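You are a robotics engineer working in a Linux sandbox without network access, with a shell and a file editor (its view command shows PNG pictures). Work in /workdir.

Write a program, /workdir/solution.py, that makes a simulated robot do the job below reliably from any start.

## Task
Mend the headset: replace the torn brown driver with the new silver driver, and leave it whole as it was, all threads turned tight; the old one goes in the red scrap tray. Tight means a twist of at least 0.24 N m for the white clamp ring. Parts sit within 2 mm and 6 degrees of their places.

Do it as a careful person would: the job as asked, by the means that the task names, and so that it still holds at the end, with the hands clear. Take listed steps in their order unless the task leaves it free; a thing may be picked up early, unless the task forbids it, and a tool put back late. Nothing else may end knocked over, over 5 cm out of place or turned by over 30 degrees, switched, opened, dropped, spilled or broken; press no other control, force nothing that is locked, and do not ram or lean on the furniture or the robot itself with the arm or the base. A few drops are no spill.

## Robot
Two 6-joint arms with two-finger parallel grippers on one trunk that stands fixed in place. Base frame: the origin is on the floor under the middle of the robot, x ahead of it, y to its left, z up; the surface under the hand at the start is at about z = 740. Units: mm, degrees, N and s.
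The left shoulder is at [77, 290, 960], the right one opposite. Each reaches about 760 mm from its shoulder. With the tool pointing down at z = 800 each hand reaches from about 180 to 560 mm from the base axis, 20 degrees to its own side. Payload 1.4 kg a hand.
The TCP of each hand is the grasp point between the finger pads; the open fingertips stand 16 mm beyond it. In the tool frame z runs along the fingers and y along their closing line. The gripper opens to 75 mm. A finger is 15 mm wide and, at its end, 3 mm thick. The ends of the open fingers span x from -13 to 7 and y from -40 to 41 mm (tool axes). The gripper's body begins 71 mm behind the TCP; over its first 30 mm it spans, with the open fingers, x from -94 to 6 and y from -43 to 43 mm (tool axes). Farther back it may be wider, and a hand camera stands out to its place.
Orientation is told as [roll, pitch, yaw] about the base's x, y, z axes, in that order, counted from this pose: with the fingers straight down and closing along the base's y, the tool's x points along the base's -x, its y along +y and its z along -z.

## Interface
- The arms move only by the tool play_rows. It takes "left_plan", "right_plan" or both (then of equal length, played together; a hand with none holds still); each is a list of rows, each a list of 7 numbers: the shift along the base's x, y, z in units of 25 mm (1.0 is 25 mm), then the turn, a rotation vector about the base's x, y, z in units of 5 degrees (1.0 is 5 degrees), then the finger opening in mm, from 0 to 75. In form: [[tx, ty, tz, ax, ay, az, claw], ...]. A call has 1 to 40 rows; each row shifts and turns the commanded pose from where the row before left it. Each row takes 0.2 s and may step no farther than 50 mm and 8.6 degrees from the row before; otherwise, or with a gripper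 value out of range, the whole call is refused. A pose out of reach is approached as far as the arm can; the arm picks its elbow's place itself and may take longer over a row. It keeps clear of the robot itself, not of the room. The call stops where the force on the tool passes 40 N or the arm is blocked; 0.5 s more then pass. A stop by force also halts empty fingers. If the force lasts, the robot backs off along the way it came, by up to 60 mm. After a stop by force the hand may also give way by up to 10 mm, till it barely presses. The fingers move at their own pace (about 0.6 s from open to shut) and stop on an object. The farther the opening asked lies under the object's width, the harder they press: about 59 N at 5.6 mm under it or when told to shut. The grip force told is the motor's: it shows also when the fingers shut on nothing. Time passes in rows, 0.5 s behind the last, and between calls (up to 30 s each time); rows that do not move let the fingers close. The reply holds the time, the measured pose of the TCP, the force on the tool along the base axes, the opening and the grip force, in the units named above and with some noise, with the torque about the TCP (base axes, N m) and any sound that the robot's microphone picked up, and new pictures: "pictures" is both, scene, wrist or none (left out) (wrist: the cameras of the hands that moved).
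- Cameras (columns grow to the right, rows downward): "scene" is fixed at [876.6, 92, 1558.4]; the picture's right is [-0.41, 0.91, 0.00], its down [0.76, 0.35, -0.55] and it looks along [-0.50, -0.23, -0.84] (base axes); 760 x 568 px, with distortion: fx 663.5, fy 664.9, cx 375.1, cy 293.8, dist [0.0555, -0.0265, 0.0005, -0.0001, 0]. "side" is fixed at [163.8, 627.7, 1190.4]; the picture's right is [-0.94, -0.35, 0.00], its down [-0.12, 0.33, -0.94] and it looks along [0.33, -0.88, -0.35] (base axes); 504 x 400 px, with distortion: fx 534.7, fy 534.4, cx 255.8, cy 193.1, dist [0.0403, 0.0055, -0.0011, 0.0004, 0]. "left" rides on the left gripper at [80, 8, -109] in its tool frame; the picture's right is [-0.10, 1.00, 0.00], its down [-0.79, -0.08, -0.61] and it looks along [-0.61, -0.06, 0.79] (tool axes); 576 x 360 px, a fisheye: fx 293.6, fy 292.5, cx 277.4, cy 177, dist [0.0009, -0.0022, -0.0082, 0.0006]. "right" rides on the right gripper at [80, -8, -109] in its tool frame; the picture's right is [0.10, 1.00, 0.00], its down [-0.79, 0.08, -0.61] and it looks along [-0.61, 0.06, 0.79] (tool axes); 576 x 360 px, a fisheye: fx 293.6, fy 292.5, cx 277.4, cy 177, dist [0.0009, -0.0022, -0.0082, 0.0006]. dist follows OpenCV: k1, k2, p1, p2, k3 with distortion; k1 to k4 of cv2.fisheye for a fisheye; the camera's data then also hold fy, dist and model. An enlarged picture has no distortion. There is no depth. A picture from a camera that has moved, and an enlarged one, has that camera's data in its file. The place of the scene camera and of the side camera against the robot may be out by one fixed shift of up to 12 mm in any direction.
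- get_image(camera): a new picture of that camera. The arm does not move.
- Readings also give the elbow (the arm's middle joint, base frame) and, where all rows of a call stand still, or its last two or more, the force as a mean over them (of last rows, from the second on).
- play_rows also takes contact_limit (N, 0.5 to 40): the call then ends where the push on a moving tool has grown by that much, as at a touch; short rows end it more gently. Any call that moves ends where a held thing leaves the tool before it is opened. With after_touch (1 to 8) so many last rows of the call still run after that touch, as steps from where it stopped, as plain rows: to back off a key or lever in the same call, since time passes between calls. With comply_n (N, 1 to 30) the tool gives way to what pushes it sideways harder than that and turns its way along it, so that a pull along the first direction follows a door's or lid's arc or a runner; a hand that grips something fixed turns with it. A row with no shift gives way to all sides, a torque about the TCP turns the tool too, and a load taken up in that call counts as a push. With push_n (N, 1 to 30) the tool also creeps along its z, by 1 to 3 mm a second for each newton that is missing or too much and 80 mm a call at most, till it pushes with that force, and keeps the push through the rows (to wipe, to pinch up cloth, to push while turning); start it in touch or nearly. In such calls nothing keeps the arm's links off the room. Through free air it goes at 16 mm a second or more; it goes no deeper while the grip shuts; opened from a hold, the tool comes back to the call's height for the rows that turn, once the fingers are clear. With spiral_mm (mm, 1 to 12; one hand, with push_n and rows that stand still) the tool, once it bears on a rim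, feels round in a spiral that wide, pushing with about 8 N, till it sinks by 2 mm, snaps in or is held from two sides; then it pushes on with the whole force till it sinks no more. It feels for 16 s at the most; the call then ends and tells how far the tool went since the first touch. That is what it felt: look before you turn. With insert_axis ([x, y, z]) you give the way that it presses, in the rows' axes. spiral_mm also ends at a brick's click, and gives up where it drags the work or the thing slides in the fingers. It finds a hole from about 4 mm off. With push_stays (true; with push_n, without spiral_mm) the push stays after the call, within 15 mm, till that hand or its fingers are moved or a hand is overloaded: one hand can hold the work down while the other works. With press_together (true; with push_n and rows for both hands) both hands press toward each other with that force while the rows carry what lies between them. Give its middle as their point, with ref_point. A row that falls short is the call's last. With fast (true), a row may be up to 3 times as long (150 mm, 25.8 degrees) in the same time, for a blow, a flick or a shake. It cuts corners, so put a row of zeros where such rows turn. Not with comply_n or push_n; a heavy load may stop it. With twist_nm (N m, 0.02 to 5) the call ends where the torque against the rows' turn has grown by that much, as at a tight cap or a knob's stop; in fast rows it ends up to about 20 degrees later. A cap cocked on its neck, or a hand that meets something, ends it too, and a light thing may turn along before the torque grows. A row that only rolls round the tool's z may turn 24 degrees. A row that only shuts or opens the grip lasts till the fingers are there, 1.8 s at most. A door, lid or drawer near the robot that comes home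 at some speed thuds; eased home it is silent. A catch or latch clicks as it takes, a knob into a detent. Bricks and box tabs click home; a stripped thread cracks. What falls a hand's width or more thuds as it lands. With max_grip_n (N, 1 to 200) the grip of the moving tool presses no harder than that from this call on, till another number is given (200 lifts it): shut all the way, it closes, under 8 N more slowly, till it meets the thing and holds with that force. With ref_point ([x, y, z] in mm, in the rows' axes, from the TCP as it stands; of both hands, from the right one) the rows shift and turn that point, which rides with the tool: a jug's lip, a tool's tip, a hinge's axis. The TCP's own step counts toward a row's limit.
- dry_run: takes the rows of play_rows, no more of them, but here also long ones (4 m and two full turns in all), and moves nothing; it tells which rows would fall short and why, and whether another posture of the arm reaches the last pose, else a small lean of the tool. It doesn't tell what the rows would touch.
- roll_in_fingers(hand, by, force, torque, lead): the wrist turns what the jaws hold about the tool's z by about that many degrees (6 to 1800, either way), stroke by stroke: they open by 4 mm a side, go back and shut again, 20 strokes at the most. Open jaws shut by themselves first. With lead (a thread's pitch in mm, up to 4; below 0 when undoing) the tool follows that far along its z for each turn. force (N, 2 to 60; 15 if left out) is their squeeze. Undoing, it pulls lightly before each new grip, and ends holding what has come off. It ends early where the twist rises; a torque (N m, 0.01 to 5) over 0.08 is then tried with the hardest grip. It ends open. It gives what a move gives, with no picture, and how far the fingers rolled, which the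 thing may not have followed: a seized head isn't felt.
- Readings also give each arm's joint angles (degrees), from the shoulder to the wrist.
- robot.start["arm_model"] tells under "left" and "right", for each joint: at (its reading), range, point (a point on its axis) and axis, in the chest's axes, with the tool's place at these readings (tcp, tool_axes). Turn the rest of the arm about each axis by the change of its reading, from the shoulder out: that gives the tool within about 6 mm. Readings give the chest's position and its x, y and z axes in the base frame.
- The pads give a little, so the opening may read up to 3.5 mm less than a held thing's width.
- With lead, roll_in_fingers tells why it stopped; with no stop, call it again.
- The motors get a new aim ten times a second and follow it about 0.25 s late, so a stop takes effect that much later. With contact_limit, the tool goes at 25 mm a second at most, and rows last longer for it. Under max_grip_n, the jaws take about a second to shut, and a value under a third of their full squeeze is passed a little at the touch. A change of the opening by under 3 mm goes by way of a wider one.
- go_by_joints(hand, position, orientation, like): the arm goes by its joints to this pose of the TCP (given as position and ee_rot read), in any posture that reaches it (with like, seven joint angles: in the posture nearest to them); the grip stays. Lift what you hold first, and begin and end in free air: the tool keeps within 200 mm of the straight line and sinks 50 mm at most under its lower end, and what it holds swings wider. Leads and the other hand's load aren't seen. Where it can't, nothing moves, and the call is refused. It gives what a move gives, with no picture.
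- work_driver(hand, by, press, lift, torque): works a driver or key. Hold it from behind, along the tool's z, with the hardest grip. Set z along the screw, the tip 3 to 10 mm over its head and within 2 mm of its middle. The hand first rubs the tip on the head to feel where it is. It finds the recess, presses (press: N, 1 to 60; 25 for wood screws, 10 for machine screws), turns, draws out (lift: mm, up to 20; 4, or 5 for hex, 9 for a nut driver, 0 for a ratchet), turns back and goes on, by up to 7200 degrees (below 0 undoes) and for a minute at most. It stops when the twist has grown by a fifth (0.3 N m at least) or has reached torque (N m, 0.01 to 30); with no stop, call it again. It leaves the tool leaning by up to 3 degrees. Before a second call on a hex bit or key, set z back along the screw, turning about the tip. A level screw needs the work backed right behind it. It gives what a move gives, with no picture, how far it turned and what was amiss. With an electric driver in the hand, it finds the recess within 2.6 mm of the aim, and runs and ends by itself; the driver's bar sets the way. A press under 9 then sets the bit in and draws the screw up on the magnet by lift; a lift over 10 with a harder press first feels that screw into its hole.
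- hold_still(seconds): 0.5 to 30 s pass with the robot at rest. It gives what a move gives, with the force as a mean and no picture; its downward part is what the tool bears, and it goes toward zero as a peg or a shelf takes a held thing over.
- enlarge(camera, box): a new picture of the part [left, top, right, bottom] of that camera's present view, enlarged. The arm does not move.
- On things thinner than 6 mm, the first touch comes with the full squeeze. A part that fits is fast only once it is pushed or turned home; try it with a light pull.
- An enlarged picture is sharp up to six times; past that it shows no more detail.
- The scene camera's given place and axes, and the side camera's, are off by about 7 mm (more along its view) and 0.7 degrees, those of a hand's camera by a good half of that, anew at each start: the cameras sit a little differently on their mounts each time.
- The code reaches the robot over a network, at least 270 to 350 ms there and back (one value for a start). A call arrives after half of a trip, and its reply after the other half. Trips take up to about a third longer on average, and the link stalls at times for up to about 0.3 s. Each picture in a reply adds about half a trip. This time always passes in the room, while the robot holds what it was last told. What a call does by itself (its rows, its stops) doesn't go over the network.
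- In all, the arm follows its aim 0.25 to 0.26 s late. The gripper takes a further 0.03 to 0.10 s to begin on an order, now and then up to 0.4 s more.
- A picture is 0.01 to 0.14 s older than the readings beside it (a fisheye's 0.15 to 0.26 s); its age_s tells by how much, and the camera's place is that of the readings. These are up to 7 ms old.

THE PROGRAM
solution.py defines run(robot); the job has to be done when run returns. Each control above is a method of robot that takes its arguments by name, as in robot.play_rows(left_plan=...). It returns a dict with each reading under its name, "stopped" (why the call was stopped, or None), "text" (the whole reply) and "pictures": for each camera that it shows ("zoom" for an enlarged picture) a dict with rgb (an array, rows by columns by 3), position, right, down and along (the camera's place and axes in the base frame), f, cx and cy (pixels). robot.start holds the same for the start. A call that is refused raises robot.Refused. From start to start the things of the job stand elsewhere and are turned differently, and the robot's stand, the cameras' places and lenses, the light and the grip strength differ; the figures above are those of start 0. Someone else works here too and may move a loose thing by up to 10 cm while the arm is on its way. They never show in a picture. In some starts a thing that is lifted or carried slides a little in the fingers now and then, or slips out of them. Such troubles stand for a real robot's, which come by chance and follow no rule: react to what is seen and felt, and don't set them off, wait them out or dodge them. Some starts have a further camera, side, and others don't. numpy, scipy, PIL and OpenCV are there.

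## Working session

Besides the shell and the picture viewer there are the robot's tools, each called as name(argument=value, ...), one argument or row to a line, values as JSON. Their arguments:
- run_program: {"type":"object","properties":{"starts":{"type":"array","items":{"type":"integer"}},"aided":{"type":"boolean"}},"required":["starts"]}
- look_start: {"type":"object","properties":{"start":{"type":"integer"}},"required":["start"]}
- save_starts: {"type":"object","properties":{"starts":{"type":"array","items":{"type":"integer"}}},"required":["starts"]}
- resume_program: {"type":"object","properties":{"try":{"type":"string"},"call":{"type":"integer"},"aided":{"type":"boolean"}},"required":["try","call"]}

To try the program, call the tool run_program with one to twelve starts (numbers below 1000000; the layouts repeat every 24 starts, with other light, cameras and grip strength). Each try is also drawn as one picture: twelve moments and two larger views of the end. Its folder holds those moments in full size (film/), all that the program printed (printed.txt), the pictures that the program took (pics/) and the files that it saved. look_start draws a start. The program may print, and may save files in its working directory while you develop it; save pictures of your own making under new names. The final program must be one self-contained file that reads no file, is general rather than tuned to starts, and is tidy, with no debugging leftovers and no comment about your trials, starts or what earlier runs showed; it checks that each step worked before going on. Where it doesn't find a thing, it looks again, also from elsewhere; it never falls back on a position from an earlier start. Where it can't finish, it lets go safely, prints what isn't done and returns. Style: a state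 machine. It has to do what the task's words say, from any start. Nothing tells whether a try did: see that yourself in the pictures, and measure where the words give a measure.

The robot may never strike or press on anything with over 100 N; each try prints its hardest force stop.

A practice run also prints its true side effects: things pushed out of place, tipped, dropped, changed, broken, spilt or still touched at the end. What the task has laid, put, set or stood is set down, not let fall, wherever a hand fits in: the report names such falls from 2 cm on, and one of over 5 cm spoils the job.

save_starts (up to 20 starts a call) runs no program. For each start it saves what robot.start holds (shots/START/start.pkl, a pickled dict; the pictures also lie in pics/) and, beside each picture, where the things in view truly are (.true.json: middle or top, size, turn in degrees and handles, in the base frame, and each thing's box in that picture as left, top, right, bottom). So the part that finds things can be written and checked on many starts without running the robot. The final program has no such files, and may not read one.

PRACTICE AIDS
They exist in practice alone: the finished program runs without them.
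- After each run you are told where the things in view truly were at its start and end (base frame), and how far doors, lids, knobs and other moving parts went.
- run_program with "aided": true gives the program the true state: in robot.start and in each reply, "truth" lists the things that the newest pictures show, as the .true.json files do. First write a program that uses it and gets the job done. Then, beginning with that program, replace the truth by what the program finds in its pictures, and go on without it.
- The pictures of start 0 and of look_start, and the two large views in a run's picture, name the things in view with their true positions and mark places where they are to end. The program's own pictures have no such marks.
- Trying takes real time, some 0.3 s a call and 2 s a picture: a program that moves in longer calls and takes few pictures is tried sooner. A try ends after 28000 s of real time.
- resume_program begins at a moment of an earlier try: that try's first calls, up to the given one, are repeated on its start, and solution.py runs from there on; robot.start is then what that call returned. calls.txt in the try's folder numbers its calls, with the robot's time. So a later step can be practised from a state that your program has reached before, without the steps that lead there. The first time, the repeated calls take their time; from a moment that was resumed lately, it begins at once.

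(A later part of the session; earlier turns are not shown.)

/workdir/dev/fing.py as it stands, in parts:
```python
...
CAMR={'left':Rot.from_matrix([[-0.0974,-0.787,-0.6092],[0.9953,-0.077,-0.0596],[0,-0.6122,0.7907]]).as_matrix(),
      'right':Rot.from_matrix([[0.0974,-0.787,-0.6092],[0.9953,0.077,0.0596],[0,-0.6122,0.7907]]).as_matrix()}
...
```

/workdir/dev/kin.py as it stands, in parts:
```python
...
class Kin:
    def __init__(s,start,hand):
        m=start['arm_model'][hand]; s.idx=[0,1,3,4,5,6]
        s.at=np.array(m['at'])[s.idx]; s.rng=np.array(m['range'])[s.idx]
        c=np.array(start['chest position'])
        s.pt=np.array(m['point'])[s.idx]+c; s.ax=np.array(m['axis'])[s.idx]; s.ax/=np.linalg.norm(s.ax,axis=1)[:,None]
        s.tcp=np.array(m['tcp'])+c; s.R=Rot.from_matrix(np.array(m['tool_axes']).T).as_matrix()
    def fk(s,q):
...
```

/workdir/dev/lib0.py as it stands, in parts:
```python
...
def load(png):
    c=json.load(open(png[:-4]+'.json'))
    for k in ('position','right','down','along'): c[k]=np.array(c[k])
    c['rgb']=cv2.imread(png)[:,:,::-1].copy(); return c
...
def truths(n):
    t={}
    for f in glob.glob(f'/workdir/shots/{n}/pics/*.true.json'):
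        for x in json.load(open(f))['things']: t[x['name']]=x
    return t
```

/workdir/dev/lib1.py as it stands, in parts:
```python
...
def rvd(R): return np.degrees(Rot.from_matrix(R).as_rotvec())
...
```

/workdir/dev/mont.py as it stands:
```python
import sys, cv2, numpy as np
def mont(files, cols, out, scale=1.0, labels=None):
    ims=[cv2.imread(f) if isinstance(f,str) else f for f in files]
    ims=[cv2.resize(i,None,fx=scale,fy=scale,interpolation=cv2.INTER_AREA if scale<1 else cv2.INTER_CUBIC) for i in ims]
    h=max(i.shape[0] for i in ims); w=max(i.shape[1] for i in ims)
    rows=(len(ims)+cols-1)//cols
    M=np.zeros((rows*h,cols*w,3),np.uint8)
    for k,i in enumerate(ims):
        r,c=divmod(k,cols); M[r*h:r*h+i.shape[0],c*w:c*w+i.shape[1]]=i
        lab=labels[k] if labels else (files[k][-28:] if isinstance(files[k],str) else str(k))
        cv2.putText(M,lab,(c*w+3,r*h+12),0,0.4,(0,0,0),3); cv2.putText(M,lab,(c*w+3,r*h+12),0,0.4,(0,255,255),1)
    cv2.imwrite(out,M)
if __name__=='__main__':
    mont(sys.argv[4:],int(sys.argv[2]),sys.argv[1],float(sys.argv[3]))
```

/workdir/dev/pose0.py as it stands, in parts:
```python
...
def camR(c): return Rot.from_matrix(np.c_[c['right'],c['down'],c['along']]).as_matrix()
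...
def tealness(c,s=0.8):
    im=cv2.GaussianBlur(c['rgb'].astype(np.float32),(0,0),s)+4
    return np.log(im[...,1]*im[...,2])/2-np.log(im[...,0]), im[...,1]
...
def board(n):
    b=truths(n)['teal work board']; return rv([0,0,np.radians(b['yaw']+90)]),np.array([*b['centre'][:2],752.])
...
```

View /workdir/dev/m.png

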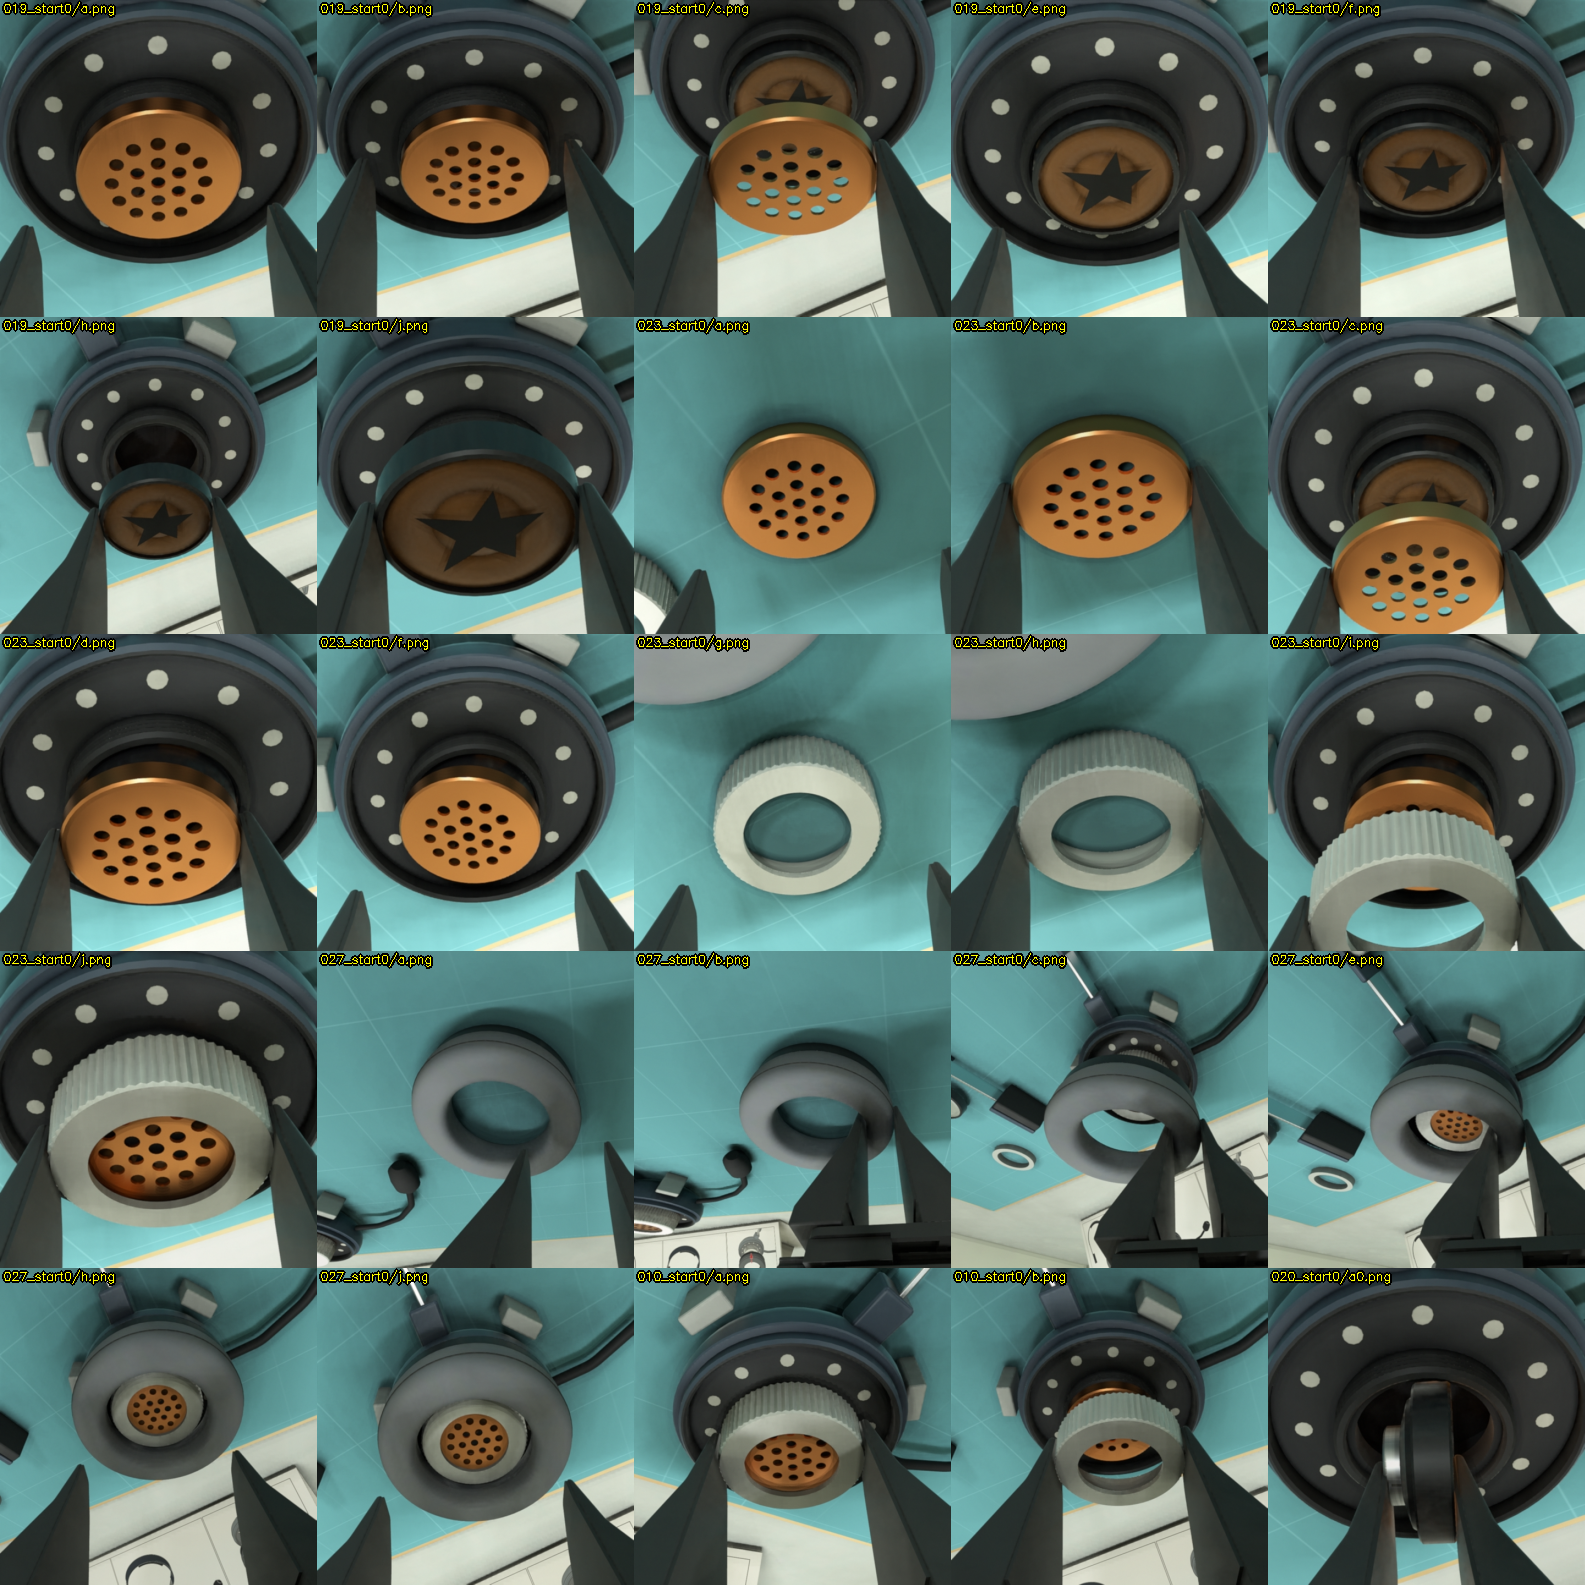

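```bash
cd /workdir/dev; cat > t1.py <<'E'
from lib1 import *
for n in range(40):
    S=pickle.load(open(f'/workdir/shots/{n}/start.pkl','rb')); T=truths(n); b=T['teal work board']; out=[]
    for h in ('left','right'):
        c=S['pictures'][h]; v,g=tealness(c); m=(v>.22)&(g>60); col=np.median(c['rgb'][m],0)
        out.append(f"{col.astype(int)} v={np.median(v[m]):.2f} p={np.round(S[h+'_position']).astype(int)}")
    print(n,*out,b['foot_top_z'],sorted(S['pictures'])[3:],np.round(S['chest position']))
print(S.keys()); print({k:v for k,v in S['pictures']['left'].items() if k!='rgb'})
K=Kin(S,'left'); print(K.pt,K.ax,K.rng,K.at,K.tcp)
E
python3 t1.py
```

```text
0 [ 90 146 145] v=0.46 p=[303 138 978] [102 165 165] v=0.47 p=[ 310 -120 1002] [740.0, 772.0] ['side'] [ -0.   0. 960.]
1 [119 182 178] v=0.40 p=[ 291  167 1028] [114 172 167] v=0.39 p=[ 295 -154 1024] [740.0, 772.0] ['side'] [  0.   0. 960.]
2 [164 245 233] v=0.37 p=[ 322  229 1006] [114 178 172] v=0.42 p=[ 266  -77 1023] [740.0, 772.0] ['side'] [  0.  -0. 960.]
3 [128 188 183] v=0.36 p=[ 221  504 1005] [126 188 189] v=0.40 p=[ 268  -46 1002] [740.0, 772.0] ['side'] [ -0.   0. 960.]
4 [101 158 161] v=0.45 p=[316 236 977] [101 157 157] v=0.43 p=[267 -48 978] [740.0, 772.0] ['side'] [  0.  -0. 960.]
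5 [126 200 192] v=0.43 p=[318 228 977] [ 96 147 136] v=0.38 p=[269 -42 979] [740.0, 772.0] ['side'] [  0.   0. 960.]
6 [115 188 198] v=0.51 p=[322 227 977] [108 173 178] v=0.48 p=[268 -48 998] [740.0, 772.0] ['side'] [ -0.   0. 960.]
7 [117 184 183] v=0.43 p=[307 248 977] [113 181 185] v=0.47 p=[272 -14 978] [740.0, 772.0] ['side'] [ -0.  -0. 960.]
8 [107 158 152] v=0.36 p=[336 205 977] [121 174 165] v=0.32 p=[321 -98 978] [740.0, 772.0] ['side'] [ -0.  -0. 960.]
9 [107 163 167] v=0.42 p=[315 236 976] [116 183 193] v=0.47 p=[ 270  -47 1002] [740.0, 772.0] ['side'] [  0.  -0. 960.]
10 [124 178 166] v=0.32 p=[328 221 978] [143 207 197] v=0.33 p=[ 307 -127  978] [740.0, 772.0] ['side'] [  0.  -0. 960.]
11 [119 191 195] v=0.47 p=[240 488 976] [ 94 153 163] v=0.51 p=[264 -70 978] [740.0, 772.0] ['side'] [ -0.  -0. 960.]
12 [103 169 173] v=0.49 p=[319 234 976] [117 179 174] v=0.40 p=[ 318 -101  978] [740.0, 772.0] ['side'] [ -0.   0. 960.]
13 [108 163 161] v=0.40 p=[ 286  175 1033] [108 160 153] v=0.36 p=[ 317 -103  978] [740.0, 772.0] ['side'] [ -0.  -0. 960.]
14 [129 186 174] v=0.32 p=[261 466 977] [124 183 171] v=0.35 p=[ 294 -156  977] [740.0, 772.0] ['side'] [  0.  -0. 960.]
15 [100 160 159] v=0.46 p=[ 307  129 1006] [102 163 162] v=0.45 p=[ 331 -212  977] [740.0, 772.0] ['side'] [  0.   0. 960.]
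16 [120 196 194] v=0.48 p=[ 284  173 1023] [109 175 178] v=0.47 p=[320 -97 978] [740.0, 772.0] ['side'] [ -0.  -0. 960.]
17 [128 195 193] v=0.40 p=[255 471 976] [110 166 162] v=0.39 p=[ 318 -105  978] [740.0, 772.0] ['side'] [  0.  -0. 960.]
18 [112 170 162] v=0.38 p=[299 146 977] [108 166 163] v=0.41 p=[ 310 -123  978] [740.0, 772.0] ['side'] [ -0.  -0. 960.]
19 [139 205 199] v=0.37 p=[ 317  228 1010] [106 162 161] v=0.41 p=[268 -46 979] [740.0, 772.0] ['side'] [ -0.   0. 960.]
20 [115 175 170] v=0.39 p=[ 292  162 1022] [118 176 171] v=0.38 p=[ 307 -131  977] [740.0, 772.0] ['side'] [  0.   0. 960.]
21 [ 98 156 156] v=0.46 p=[343 196 978] [ 87 143 145] v=0.49 p=[ 313 -113  978] [740.0, 772.0] ['side'] [  0.  -0. 960.]
22 [127 191 183] v=0.38 p=[302 149 978] [121 196 198] v=0.48 p=[ 317 -102  978] [740.0, 772.0] ['side'] [  0.   0. 960.]
23 [149 204 188] v=0.27 p=[238 490 976] [132 211 209] v=0.46 p=[ 259  -84 1000] [740.0, 772.0] ['side'] [ -0.  -0. 960.]
24 [134 201 190] v=0.37 p=[255 473 976] [127 190 179] v=0.37 p=[ 301 -142  978] [740.0, 772.0] ['side'] [  0.   0. 960.]
25 [103 161 163] v=0.45 p=[308 133 977] [115 178 178] v=0.43 p=[ 313 -112  978] [740.0, 772.0] ['side'] [ -0.   0. 960.]
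26 [106 170 167] v=0.45 p=[320 229 977] [106 164 158] v=0.40 p=[269 -52 977] [740.0, 772.0] ['side'] [  0.  -0. 960.]
27 [121 187 183] v=0.42 p=[ 324  294 1014] [108 168 163] v=0.41 p=[265 -68 977] [740.0, 772.0] ['side'] [  0.  -0. 960.]
28 [115 179 169] v=0.40 p=[306 247 977] [103 163 156] v=0.43 p=[267 -52 978] [740.0, 772.0] ['side'] [  0.  -0. 960.]
29 [114 176 179] v=0.43 p=[350 241 977] [127 191 187] v=0.39 p=[268 -46 978] [740.0, 772.0] ['side'] [ -0.  -0. 960.]
30 [151 220 216] v=0.36 p=[ 222  502 1030] [125 183 177] v=0.35 p=[267 -64 978] [740.0, 772.0] ['side'] [  0.  -0. 960.]
31 [118 192 197] v=0.49 p=[303 249 976] [114 180 182] v=0.45 p=[270 -47 978] [740.0, 772.0] ['side'] [ -0.   0. 960.]
32 [117 162 151] v=0.28 p=[ 278  181 1029] [103 166 167] v=0.47 p=[271 -42 978] [740.0, 772.0] ['side'] [ -0.   0. 960.]
33 [122 191 187] v=0.42 p=[304 250 976] [127 199 199] v=0.44 p=[267 -54 978] [740.0, 772.0] ['side'] [ -0.   0. 960.]
34 [117 175 166] v=0.36 p=[325 226 977] [120 185 183] v=0.42 p=[266 -63 977] [740.0, 772.0] ['side'] [  0.   0. 960.]
35 [ 97 154 148] v=0.43 p=[339 201 978] [102 157 149] v=0.40 p=[ 264  -70 1014] [740.0, 772.0] ['side'] [  0.   0. 960.]
36 [119 187 182] v=0.43 p=[242 485 974] [126 196 191] v=0.42 p=[ 311 -120  978] [740.0, 772.0] ['side'] [ -0.  -0. 960.]
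37 [113 171 168] v=0.40 p=[327 222 999] [111 174 175] v=0.44 p=[269 -54 978] [740.0, 772.0] ['side'] [ -0.  -0. 960.]
38 [100 164 164] v=0.48 p=[302 145 977] [116 180 177] v=0.42 p=[ 300 -137  978] [740.0, 772.0] ['side'] [ -0.  -0. 960.]
39 [120 195 202] v=0.50 p=[312 116 978] [116 184 184] v=0.45 p=[ 294 -157 1014] [740.0, 772.0] ['side'] [ -0.  -0. 960.]
dict_keys(['stopped', 'text', 't', 'left_position', 'left_ee_rot', 'left_force', 'left_wrist_torque', 'left_gripper_width', 'left_finger_force', 'left_joint angles', 'left_elbow', 'right_position', 'right_ee_rot', 'right_force', 'right_wrist_torque', 'right_gripper_width', 'right_finger_force', 'right_joint angles', 'right_elbow', 'chest position', 'chest axes', 'pictures', 'arm_model'])
{'position': array([ 232.1,  125.9, 1087.4]), 'right': array([ 0.1 ,  0.99, -0.01]), 'down': array([ 0.79, -0.08,  0.61]), 'along': array([ 0.61, -0.07, -0.79]), 'f': 293.6, 'cx': 277.4, 'cy': 177.0, 'fy': 292.5, 'dist': array([ 0.  , -0.  , -0.01,  0.  ]), 'model': 'fisheye', 'age_s': 0.245}
[[  60.   300.   919.1]
 [  77.   289.5  960. ]
 [ 140.4  250.4 1213.3]
 [ 355.1  118.1 1218.5]
 [ 389.1   97.1 1144.8]
 [ 355.6  117.5 1109.2]] [[ 0.    0.   -1.  ]
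 [ 0.52  0.85  0.  ]
 [ 0.52  0.85  0.  ]
 [ 0.52  0.85  0.  ]
 [ 0.85 -0.52  0.01]
 [-0.    0.01  1.  ]] [[-148.  173.]
 [ -88.  118.]
 [   2.  175.]
 [ -88.   88.]
 [   2.  178.]
 [-118.  118.]] [31.65 16.38 86.2  77.03 89.6  31.38] [311.8 116.5 978.1]
```

```bash
cd /workdir/dev; cat > t1.py <<'E'
from lib1 import *
from mont import mont
for n in (0,1,2,3):
    S=pickle.load(open(f'/workdir/shots/{n}/start.pkl','rb'))
    for h in ('left','right'):
        c=S['pictures'][h]; R=rpy(S[h+'_ee_rot']); print(n,h,(R.T@(c['position']-S[h+'_position'])).round(2),rvd(R.T@camR(c)@CAMR[h].T),list(c['right']),c['f'],c['cx'],list(c['dist']))
ims=[]
for f in ['019_start0/a','019_start0/j','023_start0/h','023_start0/j','027_start0/b','027_start0/j']:
    c=pickle.load(open(f'/workdir/runs/{f}.pkl','rb')); im=cv2.GaussianBlur(c['rgb'].astype(np.float32),(0,0),1)+4
    L=np.log(im/np.float32([94,150,149])); warm=L[...,0]-L[...,2]; light=L[...,0]
    ims+=[c['rgb'][:,:,::-1],cv2.applyColorMap(np.uint8(np.clip((warm+.25)/2*255,0,255)),cv2.COLORMAP_TURBO),cv2.applyColorMap(np.uint8(np.clip((light+1.5)/2.5*255,0,255)),cv2.COLORMAP_TURBO)]
mont(ims,6,'m.png',.42)
E
python3 t1.py
```

```text
0 left [  80.45    8.23 -109.28] [-0.12  0.1  -0.11] [np.float64(0.1007), np.float64(0.9949), np.float64(-0.0068)] 293.6 277.4 [np.float64(0.0009), np.float64(-0.0022), np.float64(-0.0082), np.float64(0.0006)]
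0 right [  80.56   -8.14 -109.15] [-0.09  0.02 -0.09] [np.float64(-0.1042), np.float64(0.9944), np.float64(0.0135)] 293.6 277.4 [np.float64(0.0009), np.float64(-0.0022), np.float64(-0.0082), np.float64(0.0006)]
1 left [  79.64    7.58 -109.73] [-0.02 -0.02  0.08] [np.float64(0.0987), np.float64(0.9951), np.float64(0.0045)] 293.6 277.4 [np.float64(0.0009), np.float64(-0.0022), np.float64(-0.0082), np.float64(0.0006)]
1 right [  80.06   -7.11 -108.8 ] [-0.   -0.09  0.1 ] [np.float64(-0.1026), np.float64(0.9946), np.float64(0.012)] 293.6 277.4 [np.float64(0.0009), np.float64(-0.0022), np.float64(-0.0082), np.float64(0.0006)]
2 left [  80.72    8.04 -109.81] [0.01 0.09 0.  ] [np.float64(0.0991), np.float64(0.9951), np.float64(0.0032)] 293.6 277.4 [np.float64(0.0009), np.float64(-0.0022), np.float64(-0.0082), np.float64(0.0006)]
2 right [  80.17   -8.42 -109.06] [ 0.02  0.1  -0.03] [np.float64(-0.0999), np.float64(0.9949), np.float64(0.0098)] 293.6 277.4 [np.float64(0.0009), np.float64(-0.0022), np.float64(-0.0082), np.float64(0.0006)]
3 left [  79.98    7.31 -109.81] [-0.01 -0.03 -0.04] [np.float64(0.0931), np.float64(0.9955), np.float64(0.0141)] 293.6 277.4 [np.float64(0.0009), np.float64(-0.0022), np.float64(-0.0082), np.float64(0.0006)]
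3 right [  79.73   -7.63 -108.62] [-0.09 -0.1  -0.06] [np.float64(-0.1036), np.float64(0.9945), np.float64(0.0086)] 293.6 277.4 [np.float64(0.0009), np.float64(-0.0022), np.float64(-0.0082), np.float64(0.0006)]
```

View /workdir/dev/m.png

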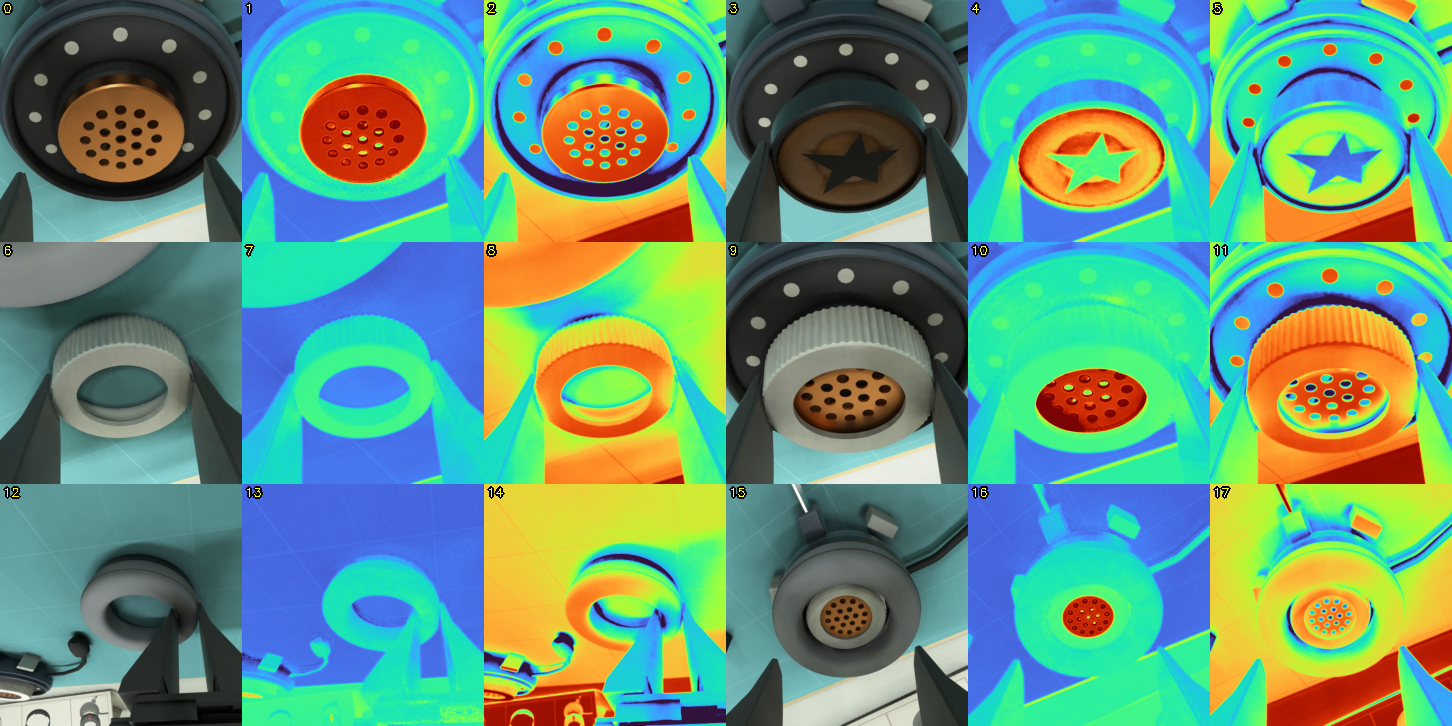

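```bash
mkdir -p /workdir/dev/src; cd /workdir/dev/src; cat > a_base.py <<'E'
"""Replace the torn driver of a one-ear headset.

All places are given in the mat's frame: origin in the middle of the teal mat, x away from the
robot, y along the mat to the left, z up, in mm.  The arms' own readings are several millimetres
and degrees off, so each hand finds its true pose from the mat's grid and finds the parts in the
same picture.  The job itself is the state machine in class Job.
"""
import copy
from dataclasses import dataclass

import cv2
import numpy as np
from scipy.ndimage import map_coordinates
from scipy.optimize import least_squares
from scipy.spatial.transform import Rotation

UP = np.array([0.0, 0.0, 1.0])
FINGERS_DOWN = np.diag([-1.0, 1.0, -1.0])

MAT_HALF = np.array([156.0, 396.0])
MAT_THICKNESS = 12.0
TABLE_HEIGHT = 740.0
GRID_PITCH = 50


class Setback(Exception):
    """A step did not work out; the state machine looks again and retries."""


# ---------------------------------------------------------------- geometry

def rotation(vector):
    """Rotation matrix of a rotation vector in degrees."""
    return Rotation.from_rotvec(vector, degrees=True).as_matrix()


def rotation_vector(matrix):
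    return Rotation.from_matrix(matrix).as_rotvec(degrees=True)


def attitude(yaw, tilt):
    """Tool axes with the fingers leaning by tilt towards the heading yaw and closing level."""
    return rotation([0, 0, yaw]) @ rotation([0, -tilt, 0]) @ FINGERS_DOWN


def heading(vector):
    return float(np.degrees(np.arctan2(vector[1], vector[0])))


def wrap(angle):
    return (angle + 180) % 360 - 180


def at(place, z):
    return np.array([place[0], place[1], z], float)


def apart(a, b=(0.0, 0.0)):
    """Level distance between two places."""
    return float(np.hypot(a[0] - b[0], a[1] - b[1]))


def ground(place):
    """Height of the surface at a place: the mat, or the table beside it."""
    return 0.0 if np.all(np.abs(place[:2]) < MAT_HALF + 4) else -MAT_THICKNESS


def robust(residuals):
    """Residuals for least_squares that give outliers little weight."""
    return np.sign(residuals) * np.sqrt(np.log1p(residuals ** 2))


class Kinematics:
    """The arm's model, to tell which poses it reaches with room to spare."""

    JOINTS = [0, 1, 3, 4, 5, 6]
    LEAST_ELBOW_BEND = 42
    LIMIT_MARGIN = 5

    def __init__(self, start, name):
        model = start["arm_model"][name]
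        chest = np.array(start["chest position"])
        self.rest = np.array(model["at"])[self.JOINTS]
        self.points = np.array(model["point"])[self.JOINTS] + chest
        self.axes = np.array(model["axis"])[self.JOINTS]
        self.axes /= np.linalg.norm(self.axes, axis=1, keepdims=True)
        self.tcp = np.array(model["tcp"]) + chest
        self.tool = Rotation.from_matrix(np.array(model["tool_axes"]).T).as_matrix()
        limits = np.array(model["range"], float)[self.JOINTS]
        self.low, self.high = limits[:, 0] + self.LIMIT_MARGIN, limits[:, 1] - self.LIMIT_MARGIN
        self.low[2] = self.LEAST_ELBOW_BEND

    def forward(self, angles):
        turn, shift, axes, points = np.eye(3), np.zeros(3), [], []
        steps = rotation(self.axes * (angles - self.rest)[:, None])
        for axis, point, step in zip(self.axes, self.points, steps):
            axes.append(turn @ axis)
            points.append(turn @ point + shift)
            shift = turn @ (point - step @ point) + shift
            turn = turn @ step
        tcp = turn @ self.tcp + shift
        jacobian = np.vstack([np.radians(np.cross(axes, tcp - points)).T, 3 * np.array(axes).T])
        return tcp, turn @ self.tool, jacobian

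    def reaches(self, tcp, tool):
        angles = self.rest.copy()
        for _ in range(30):
            now, now_tool, jacobian = self.forward(angles)
            error = np.r_[tcp - now, 3 * rotation_vector(tool @ now_tool.T)]
            if np.linalg.norm(error) < 0.5:
                return bool(np.all((angles > self.low) & (angles < self.high)))
            step = jacobian.T @ np.linalg.solve(jacobian @ jacobian.T + 0.03 * np.eye(6), error)
            angles += step * min(1, 20 / np.abs(step).max())
            angles[2] = max(angles[2], 15)
        return False


# ---------------------------------------------------------------- pictures

class View:
    """A picture with its lens, the camera's pose and two colour measures.

    warmth is log(red / the mean of green and blue) and light is log(red), both counted from the
    mat's colour.  Warmth hardly changes in shadow: 0 on the mat, about 0.4 on anything grey.
    """

    def __init__(self, picture, mat_colour=None):
        self.rgb = picture["rgb"]
        self.focal = np.array([picture["f"], picture.get("fy", picture["f"])])
        self.centre = np.array([picture["cx"], picture["cy"]])
        self.fisheye = picture.get("model") == "fisheye"
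        self.dist = picture.get("dist")
        axes = np.c_[picture["right"], picture["down"], picture["along"]]
        self.axes = Rotation.from_matrix(axes).as_matrix()
        self.position = np.array(picture["position"], float)
        logs = np.log(cv2.GaussianBlur(self.rgb.astype(np.float32), (0, 0), 0.8) + 4)
        self.warmth = logs[..., 0] - (logs[..., 1] + logs[..., 2]) / 2
        if mat_colour is None:
            teal = (self.warmth < min(-0.2, np.percentile(self.warmth, 8) + 0.15)) & (self.rgb[..., 1] > 60)
            mat_colour = np.median(logs[teal], axis=0) if teal.any() else np.log([115, 180, 178])
        self.mat_colour = mat_colour
        self.warmth -= mat_colour[0] - (mat_colour[1] + mat_colour[2]) / 2
        self.light = logs[..., 0] - mat_colour[0]
        self.clear = np.ones_like(self.light)

    @property
    def mat(self):
        return (self.warmth < 0.16) & (self.light > -1.0) & (self.clear > 0)

    def posed(self, axes, position):
        view = copy.copy(self)
        view.axes, view.position = axes, position
        return view

    def nudged(self, change):
        """The view with the camera turned by change[:3] and shifted by change[3:]."""
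        return self.posed(rotation(change[:3]) @ self.axes, self.position + change[3:])

    def project(self, points):
        local = (np.asarray(points, float) - self.position) @ self.axes
        across, depth = local[..., :2], local[..., 2]
        if self.fisheye:
            radius = np.linalg.norm(across, axis=-1)
            angle = np.minimum(np.arctan2(radius, depth), 1.5)
            scale = angle * np.polyval([*self.dist[::-1], 1], angle ** 2) / np.maximum(radius, 1e-9)
        else:
            scale = 1 / np.maximum(depth, 1e-3)
            if self.dist is not None:
                square = np.minimum((across ** 2).sum(-1) * scale ** 2, 1)
                scale = scale * np.polyval([self.dist[4], self.dist[1], self.dist[0], 1], square)
        return self.centre + self.focal * across * scale[..., None]

    def rays(self, pixels):
        flat = (np.asarray(pixels, float) - self.centre) / self.focal
        if self.fisheye:
            angle = radius = np.linalg.norm(flat, axis=-1)
            for _ in range(6):
                angle = radius / np.polyval([*self.dist[::-1], 1], angle ** 2)
            flat = flat * (np.tan(angle) / np.maximum(radius, 1e-9))[..., None]
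        rays = np.concatenate([flat, np.ones_like(flat[..., :1])], axis=-1) @ self.axes.T
        return rays / np.linalg.norm(rays, axis=-1, keepdims=True)

    def on_plane(self, pixels, z):
        rays = self.rays(pixels)
        return self.position + rays * ((z - self.position[2]) / np.minimum(rays[..., 2:], -0.05))

    def pixels_per_mm(self, point):
        return self.focal[0] / np.linalg.norm(point - self.position)

    def hide(self, points):
        """Mark the outline of these points as hidden."""
        hull = cv2.convexHull(np.clip(self.project(points), -5000, 5000).astype(np.int32))
        cv2.fillConvexPoly(self.clear, hull, 0)


def sample(image, pixels):
    """Values of an image at fractional pixels; 0 outside it."""
    return map_coordinates(image.astype(np.float32), [pixels[..., 1], pixels[..., 0]], order=1)


def line_normals(view, points, directions):
    """Pixels of these points, the picture's step for 1 mm along each line, and the lines' normals."""
    pixels = view.project(points)
    steps = view.project(points + directions) - pixels
    normals = np.c_[-steps[:, 1], steps[:, 0]] / (np.linalg.norm(steps, axis=1, keepdims=True) + 1e-9)
    return pixels, steps, normals


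def plane_points(xs, ys, z):
    x, y = np.meshgrid(xs, ys, indexing="ij")
    return np.dstack([x, y, np.full(x.shape, float(z))])


# ---------------------------------------------------------------- the mat

POSE_DOUBT = np.array([3.0, 3.0, 3.0, 12.0, 12.0, 12.0])


def find_mat(views):
    """Rough axes and origin of the mat in the base frame, from views posed in the base frame."""
    cell, z = 8, TABLE_HEIGHT + MAT_THICKNESS
    xs, ys = np.arange(-300, 1100, cell), np.arange(-900, 900, cell)
    evidence = 0
    for view in views:
        votes = np.where(view.mat, 1.0, np.where(view.light > 0, -0.4, 0.0))
        evidence = evidence + sample(votes, view.project(plane_points(xs, ys, z)))
    evidence = np.clip(evidence, -0.4, 1)
    best = (0, None, None)
    for yaw in np.arange(-90, 90, 1.5):
        axes = rotation([0, 0, yaw])
        points = plane_points(*[np.arange(-700, 700, cell)] * 2, 0) @ axes.T + [400, 0, z]
        turned = sample(evidence, (points[..., 1::-1] - [ys[0], xs[0]]) / cell)
        cover = cv2.blur(turned, tuple(int(2 * half / cell) for half in MAT_HALF[::-1]))
        if cover.max() > best[0]:
            best = (cover.max(), axes, points[np.unravel_index(cover.argmax(), cover.shape)])
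    if best[0] < 0.25:
        raise Setback("the mat is not in view")
    return best[1:]


def fit_mat_outline(view):
    """The view, posed so that the mat's border lies where the picture shows it."""
    mat = cv2.morphologyEx(view.mat.astype(np.uint8), cv2.MORPH_OPEN, np.ones((3, 3)))
    outlines = [c[::2, 0] for c in cv2.findContours(mat, cv2.RETR_EXTERNAL, cv2.CHAIN_APPROX_NONE)[0] if len(c) > 60]
    if not outlines:
        return view
    pixels = np.vstack(outlines).astype(float)
    soft = cv2.GaussianBlur(mat.astype(np.float32), (0, 0), 2)
    outward = -np.c_[sample(cv2.Sobel(soft, -1, 1, 0), pixels), sample(cv2.Sobel(soft, -1, 0, 1), pixels)]
    outward /= np.linalg.norm(outward, axis=1, keepdims=True) + 1e-9
    table = (view.warmth > 0.2) & (view.light > -0.1)
    border = np.all([sample(table, pixels + step * outward) > 0.5 for step in (3, 9)], axis=0)
    border &= sample(view.mat, pixels + 16 * outward) < 0.5
    pixels = (pixels + 0.5 * outward)[border]

    def residuals(change, scale):
        moved = view.nudged(change)
        points = moved.on_plane(pixels, 0)
        slant = view.focal[0] * moved.position[2] / ((points - moved.position) ** 2).sum(1)
        return np.r_[robust(np.max(np.abs(points[:, :2]) - MAT_HALF, axis=1) * slant / scale), change / POSE_DOUBT]

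    change = np.zeros(6)
    for scale in (20, 8, 3, 1.5):
        change = least_squares(residuals, change, args=(scale,), x_scale=POSE_DOUBT, max_nfev=20).x
    return view.nudged(change)


def grid_samples():
    lines_x, lines_y = [np.arange(-(half - 10) // GRID_PITCH + 1, (half - 10) // GRID_PITCH + 1) * GRID_PITCH
                        for half in MAT_HALF]
    along_y = plane_points(lines_x, np.arange(-385, 386, 6), 0).reshape(-1, 3)
    along_x = plane_points(np.arange(-147, 148, 6), lines_y, 0).reshape(-1, 3)
    return np.vstack([along_y, along_x]), np.repeat([[0, 1.0, 0], [1.0, 0, 0]], [len(along_y), len(along_x)], axis=0)


GRID_POINTS, GRID_DIRECTIONS = grid_samples()


def fit_mat_grid(view, windows):
    """The view posed by the mat's grid lines, and the number of line pieces that agree with it.

    In each pass the lines are sought within so many pixels of where the pose so far puts them.
    """
    mat = cv2.erode(view.mat.astype(np.uint8), np.ones((5, 5)), borderValue=0).astype(np.float32)
    grey = np.log(cv2.GaussianBlur(view.rgb.astype(np.float32) @ np.float32([0.55, 0.3, 0.15]), (0, 0), 0.7) + 4)
    change, agreeing = np.zeros(6), 0
    for window in windows:
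        pixels, steps, normals = line_normals(view.nudged(change), GRID_POINTS, GRID_DIRECTIONS)
        margin = min(window, 6) * normals
        free = np.all([sample(mat, pixels + side * margin) > 0.9 for side in (-1, 0, 1)], axis=0)
        points, pixels, steps, normals = GRID_POINTS[free], pixels[free], steps[free], normals[free]
        offsets = np.linspace(-window, window, 2 * max(12, int(window)) + 1)
        across = pixels[:, None] + offsets[:, None] * normals[:, None]
        flank = (np.maximum(2.5, 0.9 * np.linalg.norm(steps, axis=1))[:, None] * normals)[:, None]
        along = np.linspace(-6, 6, 11)[:, None, None, None] * steps[:, None]
        left, middle, right = [sample(grey, across + side * flank + along).mean(0) for side in (-1, 0, 1)]
        ridge = (middle - (left + right) / 2) * (middle > np.maximum(left, right) + 0.005) * (sample(mat, across) > 0.9)
        peak = ridge.argmax(1)
        found = (peak > 0) & (peak < len(offsets) - 1)
        points, normals = points[found], normals[found]
        seen = pixels[found] + offsets[peak[found], None] * normals

        def residuals(change, scale):
            misses = ((view.nudged(change).project(points) - seen) * normals).sum(1)
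            return np.r_[robust(misses / scale), change / POSE_DOUBT]

        for scale in (window / 4, max(0.35, window / 14)):
            fit = least_squares(residuals, change, args=(scale,), x_scale=POSE_DOUBT, max_nfev=25)
            change = fit.x
        agreeing = int((np.abs(fit.fun[:-6]) < 1).sum())
    return view.nudged(change), agreeing

E
cd ..; cat > t1.py <<'E'
import sys,time,pickle,json,glob; sys.path.insert(0,'src')
from a_base import *
import lib1
np.set_printoptions(precision=1,suppress=True,linewidth=200)
for n in range(40):
    S=pickle.load(open(f'/workdir/shots/{n}/start.pkl','rb')); Rb,O=lib1.board(n); t0=time.time()
    V={k:View(p) for k,p in S['pictures'].items() if k!='side'}
    A,o=find_mat(V.values()); out=[]
    for h in ('left','right'):
        v=V[h].posed(A.T@V[h].axes,A.T@(V[h].position-o)); v1=fit_mat_outline(v); v2,k=fit_mat_grid(v1,(5,3,2))
        v3,k3=fit_mat_grid(v2.nudged(np.array([1.5,-1.5,1.5,5,-5,5])),(20,10,5,3,2))
        out.append(f"| {k} d={v2.position-v1.position} e={Rb@v2.position+O-V[h].position} {rotation_vector(Rb@v2.axes@V[h].axes.T)} re {k3} {np.linalg.norm(v3.position-v2.position):.1f}")
    print(n,rotation_vector(A@Rb.T)[2].round(1),(o-O)[:2],*out,f'{time.time()-t0:.1f}s')
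E
python3 t1.py
```

```text
0 -1.5 [ 3.6 34. ] | 536 d=[ 5.2  2.5 -2.3] e=[-4.5 -5.1 -8.4] [-2.4 -2.1 -0.8] re 553 0.1 | 656 d=[6.  2.6 0.6] e=[11.3 -2.6 -6. ] [-4.   0.4  1.4] re 672 0.0 4.5s
1 3.0 [-18.2  -4. ] | 485 d=[ 7.7 -0.4 -1.6] e=[ 6.3 -2.6 -0.8] [1.5 0.2 2.4] re 495 0.2 | 637 d=[6.4 2.1 0.3] e=[1.  5.6 0.1] [-1.5 -0.4 -4.4] re 633 0.1 3.9s
2 0.0 [-3.   2.5] | 216 d=[22.1 -6.7 -3.8] e=[ 2.3  4.6 -0.7] [-2.2 -1.9  1.5] re 216 0.1 | 410 d=[ 5.6 -2.  -1.3] e=[ 0.4 -0.4 -8.5] [-0.1 -4.3  4.4] re 419 0.1 3.7s
3 0.0 [-1.  7.] | 400 d=[ 6.2 -1.8 -1.7] e=[-1.9  2.2  2.1] [-0.6  0.8 -0.2] re 399 0.0 | 551 d=[ 4.9  1.4 -0.9] e=[-2.6 -1.6 -0.4] [-0.6 -1.3  1.2] re 553 0.1 3.6s
4 -4.5 [-16.    1.9] | 613 d=[ 4.5 -1.8 -2. ] e=[-2.2 -3.   0.7] [0.  0.1 2.5] re 608 0.1 | 561 d=[ 5.2 -1.1 -3.2] e=[ 2.6 -4.7 -0.9] [-2.2 -0.5  2.4] re 567 0.0 4.2s
5 0.0 [-15.   1.] | 585 d=[ 4.6  1.4 -1.8] e=[  0.5  -3.2 -15.5] [ 0.2 -4.1  1.1] re 580 0.0 | 573 d=[ 4.   0.8 -1. ] e=[11.2 -3.3  0.6] [-0.1  2.8  1.4] re 571 0.1 4.1s
6 0.0 [ 1. -1.] | 665 d=[ 4.1  0.3 -1.5] e=[-5.8 -1.6  3.6] [ 1.7 -1.3 -1.5] re 681 0.0 | 588 d=[ 4.2  1.8 -0.9] e=[ 1.9 -0.7 -4.9] [-3.  -2.4  4.2] re 589 0.0 3.4s
7 3.0 [-16.5  16.2] | 631 d=[ 4.8  0.  -1.4] e=[ -1.6  -2.2 -17.8] [ 1.3 -3.9 -1.1] re 638 0.1 | 534 d=[6.1 4.3 2.4] e=[-2.5  9.3  3.3] [-2.2  0.  -6.1] re 530 0.1 4.0s
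8 -1.5 [ 6.5 17.3] | 635 d=[ 2.4 -3.5 -0.7] e=[-5.6 -3.9 -8.8] [ 0.  -4.1 -1.5] re 637 0.0 | 607 d=[7.2 2.8 0.7] e=[16.8 -4.4  7.4] [-2.9  3.7  0.5] re 605 0.1 3.9s
9 0.0 [-1. -1.] | 602 d=[ 4.8  0.5 -1.3] e=[-9.   0.9 -1.9] [ 1.  -2.5 -0.2] re 608 0.1 | 516 d=[ 5.5  1.7 -0.3] e=[ 2.3  6.6 -6.6] [-0.5 -0.7 -0.4] re 194 56.8 4.3s
10 0.0 [  9. -23.] | 593 d=[ 5.2 -0.7 -1.7] e=[4.3 2.3 3.8] [ 1.8  2.4 -0.7] re 592 0.1 | 444 d=[ 5.3  2.  -0.5] e=[-7.   5.  -0.8] [ 1.8 -1.  -2.3] re 440 0.1 3.8s
11 0.0 [-5. -7.] | 413 d=[ 3.7 -3.1 -2. ] e=[-0.8 -3.3 -0.3] [ 1.  -0.3  0.9] re 412 0.0 | 654 d=[ 5.   0.3 -1. ] e=[ 3.   1.6 -3.9] [-2.   0.6 -1.8] re 657 0.1 3.6s
12 3.0 [-6.8 -2.8] | 563 d=[ 5.2 -1.2 -0.3] e=[-2.5 -3.8 -4.8] [ 1.8 -3.8 -1.3] re 562 0.0 | 440 d=[6.4 3.  0.7] e=[-4.5  5.2 -0.8] [-0.3 -0.4 -2.6] re 168 30.6 4.0s
13 -1.5 [12.2  7.8] | 578 d=[ 6.5  1.  -1.8] e=[ 6.9  4.6 -2. ] [3.6 2.3 0.3] re 571 0.1 | 588 d=[ 5.7  1.8 -0. ] e=[ 1.8 -3.1  4.9] [-1.4  1.3  2.1] re 594 0.1 4.1s
14 1.5 [-10.6  -3. ] | 381 d=[ 4.6 -2.8 -7.2] e=[-9.6  0.7  0.4] [-0.3 -2.   0.5] re 381 0.1 | 536 d=[ 4.2  0.5 -2.1] e=[-10.9   3.3  -1. ] [ 2.4 -2.4 -1.7] re 539 0.0 3.6s
15 0.0 [  1. -11.] | 615 d=[ 5.5  0.4 -1.9] e=[ 3.3  1.1 -4.2] [ 1.4  0.3 -0.4] re 610 0.0 | 510 d=[ 4.5  2.3 -0.4] e=[-6.5  3.9 -3.1] [ 2.7 -2.4 -3.1] re 519 0.1 4.1s
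16 -1.5 [-7.2  1. ] | 522 d=[ 7.1  0.7 -0.9] e=[ -9.7  -4.7 -10. ] [-5.7 -3.4  0. ] re 518 0.0 | 633 d=[ 5.   0.6 -1.4] e=[-10.    1.6  -0.7] [-0.  -0.9  1.1] re 629 0.1 3.7s
17 -1.5 [ 4.6 -4.7] | 404 d=[ 3.7 -2.9 -2.9] e=[ 3.7  1.6 -5. ] [ 0.8 -0.1 -2.6] re 406 0.0 | 696 d=[ 4.6  1.9 -1. ] e=[-3.3 -5.2  7.3] [-0.5 -0.6  2.8] re 694 0.0 3.8s
18 -1.5 [ 0.5 -7.2] | 416 d=[ 5.6  3.1 -2.1] e=[-0.2  0.8 -1.9] [-1.5 -0.5  2.8] re 423 0.0 | 610 d=[ 4.3  0.9 -1.4] e=[-3.7 -3.2 -1.9] [-0.2 -0.4  2.9] re 613 0.1 4.2s
19 0.0 [-15.  31.] | 631 d=[ 4.9  1.3 -2. ] e=[-5.1  0.3 -5.2] [-1.6 -3.3  0.7] re 631 0.0 | 606 d=[4.7 3.2 1.6] e=[ 9.1 -4.  -7.2] [-5.6 -0.5  1.5] re 606 0.0 2.9s
20 3.0 [-8.1 -6.1] | 636 d=[ 4.8 -2.9 -1.2] e=[ 8.7  1.2 -2.8] [ 2.7 -0.5 -0.9] re 638 0.0 | 652 d=[ 3.4  0.9 -1.4] e=[-2.2  9.7 -6.9] [ 0.1 -1.5 -2.4] re 655 0.2 3.2s
21 0.0 [ 9. -7.] | 656 d=[ 4.7 -0.8 -1.2] e=[9.  8.5 2.6] [ 0.3  1.4 -0.8] re 654 0.0 | 560 d=[6.7 3.4 1.7] e=[3.5 0.7 0.7] [-2.1  0.2  0.8] re 563 0.0 3.6s
22 -3.0 [-12.3  23.3] | 412 d=[ 6.3  2.5 -2. ] e=[-15.6 -12.6  -7. ] [-1.1 -4.6  2.9] re 411 0.1 | 630 d=[5.1 2.  0.2] e=[ 6.6 -1.1  1.7] [-2.5  0.8  0.5] re 626 0.0 3.7s
23 0.0 [7. 1.] | 260 d=[  7.   -3.7 -10.2] e=[-16.    3.9  -3.7] [ 1.4 -3.3  0.7] re 258 0.1 | 563 d=[ 5.1 -0.1 -1.7] e=[-0.3  1.7 -6.4] [-1.5 -0.1  1.6] re 563 0.1 3.6s
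24 0.0 [-7. 11.] | 355 d=[  0.3  -2.7 -14.3] e=[-9.6  7.5 -5.1] [ 0.2 -3.5  0.1] re 355 0.0 | 666 d=[4.8 2.  0. ] e=[ 5.8 -3.1  3.3] [-3.4  0.8  1.1] re 664 0.0 3.9s
25 0.0 [-7.  3.] | 457 d=[ 5.6  0.9 -1.7] e=[-7.4 -2.7  6.7] [1.3 0.  2.7] re 455 0.0 | 531 d=[ 5.3  1.4 -0.3] e=[ 0.7  4.7 -1.7] [-1.4 -0.2 -4.7] re 532 0.1 4.4s
26 0.0 [-8.7  8.2] | 359 d=[ 2.4 -6.2 -3.8] e=[-6.9 -2.5 -1.5] [-2.6 -1.4  1.5] re 368 0.1 | 435 d=[ 5.  -1.5 -0.8] e=[-2.2 -3.7 -5. ] [ 0.4 -4.   5. ] re 426 0.1 3.7s
27 0.0 [-1. -9.] | 535 d=[ 6.3  0.  -1.6] e=[ 6.7  1.2 -0.9] [ 1.   0.4 -0.9] re 538 0.1 | 497 d=[ 5.1  1.  -1.5] e=[-4.8 -0.5  0.5] [ 0.2 -1.   0.9] re 495 0.1 3.8s
28 -4.5 [0.6 8.7] | 607 d=[ 4.3  0.9 -2. ] e=[ 0.9 -3.8  4.3] [0.1 0.4 2.9] re 607 0.0 | 546 d=[ 4.8  0.4 -2.3] e=[ 3.7 -2.5 -5.2] [-2.   0.3  2.8] re 554 0.1 3.9s
29 0.0 [ 1. 17.] | 628 d=[ 2.9  1.4 -4. ] e=[-6.7 -4.  -5.3] [-0.1 -3.9  1.2] re 627 0.1 | 569 d=[ 3.4  0.7 -1.5] e=[12.2 -3.2 -5.5] [-0.6  2.8  1.4] re 566 0.0 4.5s
30 -1.5 [-2.5  6.2] | 462 d=[ 5.4 -0.6 -4.5] e=[-1.6  4.8  2.8] [-0.1 -0.3 -1.7] re 461 0.1 | 520 d=[4.6 2.5 0.2] e=[-2.1 -1.4 -8.7] [-3.  -2.4  4.7] re 519 0.0 3.8s
31 1.5 [-19.3  -0.5] | 629 d=[ 4.3  0.1 -1.5] e=[ -2.9  -6.3 -11.1] [ 1.3 -4.3 -0.9] re 625 0.0 | 428 d=[6.  3.4 1.9] e=[2.1 8.  2.9] [-2.2 -0.4 -5.8] re 432 0.0 3.8s
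32 0.0 [ 3. 25.] | 676 d=[ 1.9 -1.  -2.3] e=[-8.3 -2.3 -9.6] [-0.4 -4.2 -1.4] re 672 0.0 | 578 d=[ 5.6  2.  -0.6] e=[ 7.5 -6.1  4.1] [-3.5  3.4  0.4] re 577 0.0 4.3s
33 0.0 [-9. -1.] | 545 d=[ 5.3 -0.6 -0.4] e=[-0.6  0.1 -0.6] [ 1.3 -2.1  0.4] re 556 0.1 | 483 d=[ 5.1  1.4 -0.5] e=[-3.1  2.4 -2. ] [-1.6 -0.8 -0.6] re 477 0.1 4.3s
34 0.0 [  9. -15.] | 579 d=[ 5.8  0.4 -1.6] e=[ 7.1 -1.   7.1] [ 1.4  2.5 -0.3] re 591 0.1 | 472 d=[ 4.5  1.5 -1.2] e=[-3.2  9.6 -8. ] [ 2.  -1.2 -1.7] re 480 0.0 4.2s
35 0.0 [ -5. -15.] | 686 d=[ 1.1 -6.7 -1.1] e=[-4.7 -1.2 -0.6] [ 1.5 -0.9  1.1] re 688 0.1 | 630 d=[ 6.7  1.1 -0.6] e=[3.7 2.4 2.5] [-2.2  1.1 -2.3] re 630 0.1 4.7s
36 1.5 [-3.9 -4.8] | 369 d=[ 6.  -1.9 -2.9] e=[-6.6  3.5 -3.5] [ 2.2 -1.6 -1.5] re 363 0.1 | 537 d=[5.2 2.1 0.5] e=[-2.6  4.9  1.9] [-0.4 -0.5 -2.5] re 538 0.1 4.2s
37 -3.0 [7.4 6.9] | 656 d=[ 5.7  0.9 -1.6] e=[2.3 0.1 8.3] [ 3.2  2.8 -0.1] re 658 0.0 | 552 d=[ 4.5  0.7 -1.5] e=[-0.3 -9.2  7.1] [-1.4  0.6  2.2] re 551 0.0 4.4s
38 1.5 [-10.6  -3. ] | 538 d=[ 5.8 -1.  -0.7] e=[-5.9  1.8 -0.9] [-0.9 -0.6  0.5] re 538 0.1 | 458 d=[ 6.1  1.4 -0.8] e=[-4.5  5.6 -4.5] [ 3.2 -2.4 -1.5] re 464 0.1 3.4s
39 1.5 [  1.1 -18.1] | 540 d=[ 5.3  0.1 -1.6] e=[ 2.1 -4.9  5.2] [ 2.   0.5 -0.5] re 539 0.1 | 499 d=[ 5.4 -0.4 -3.1] e=[-6.5  3.  -4.4] [ 3.8 -1.8 -2.9] re 501 0.0 3.4s
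```

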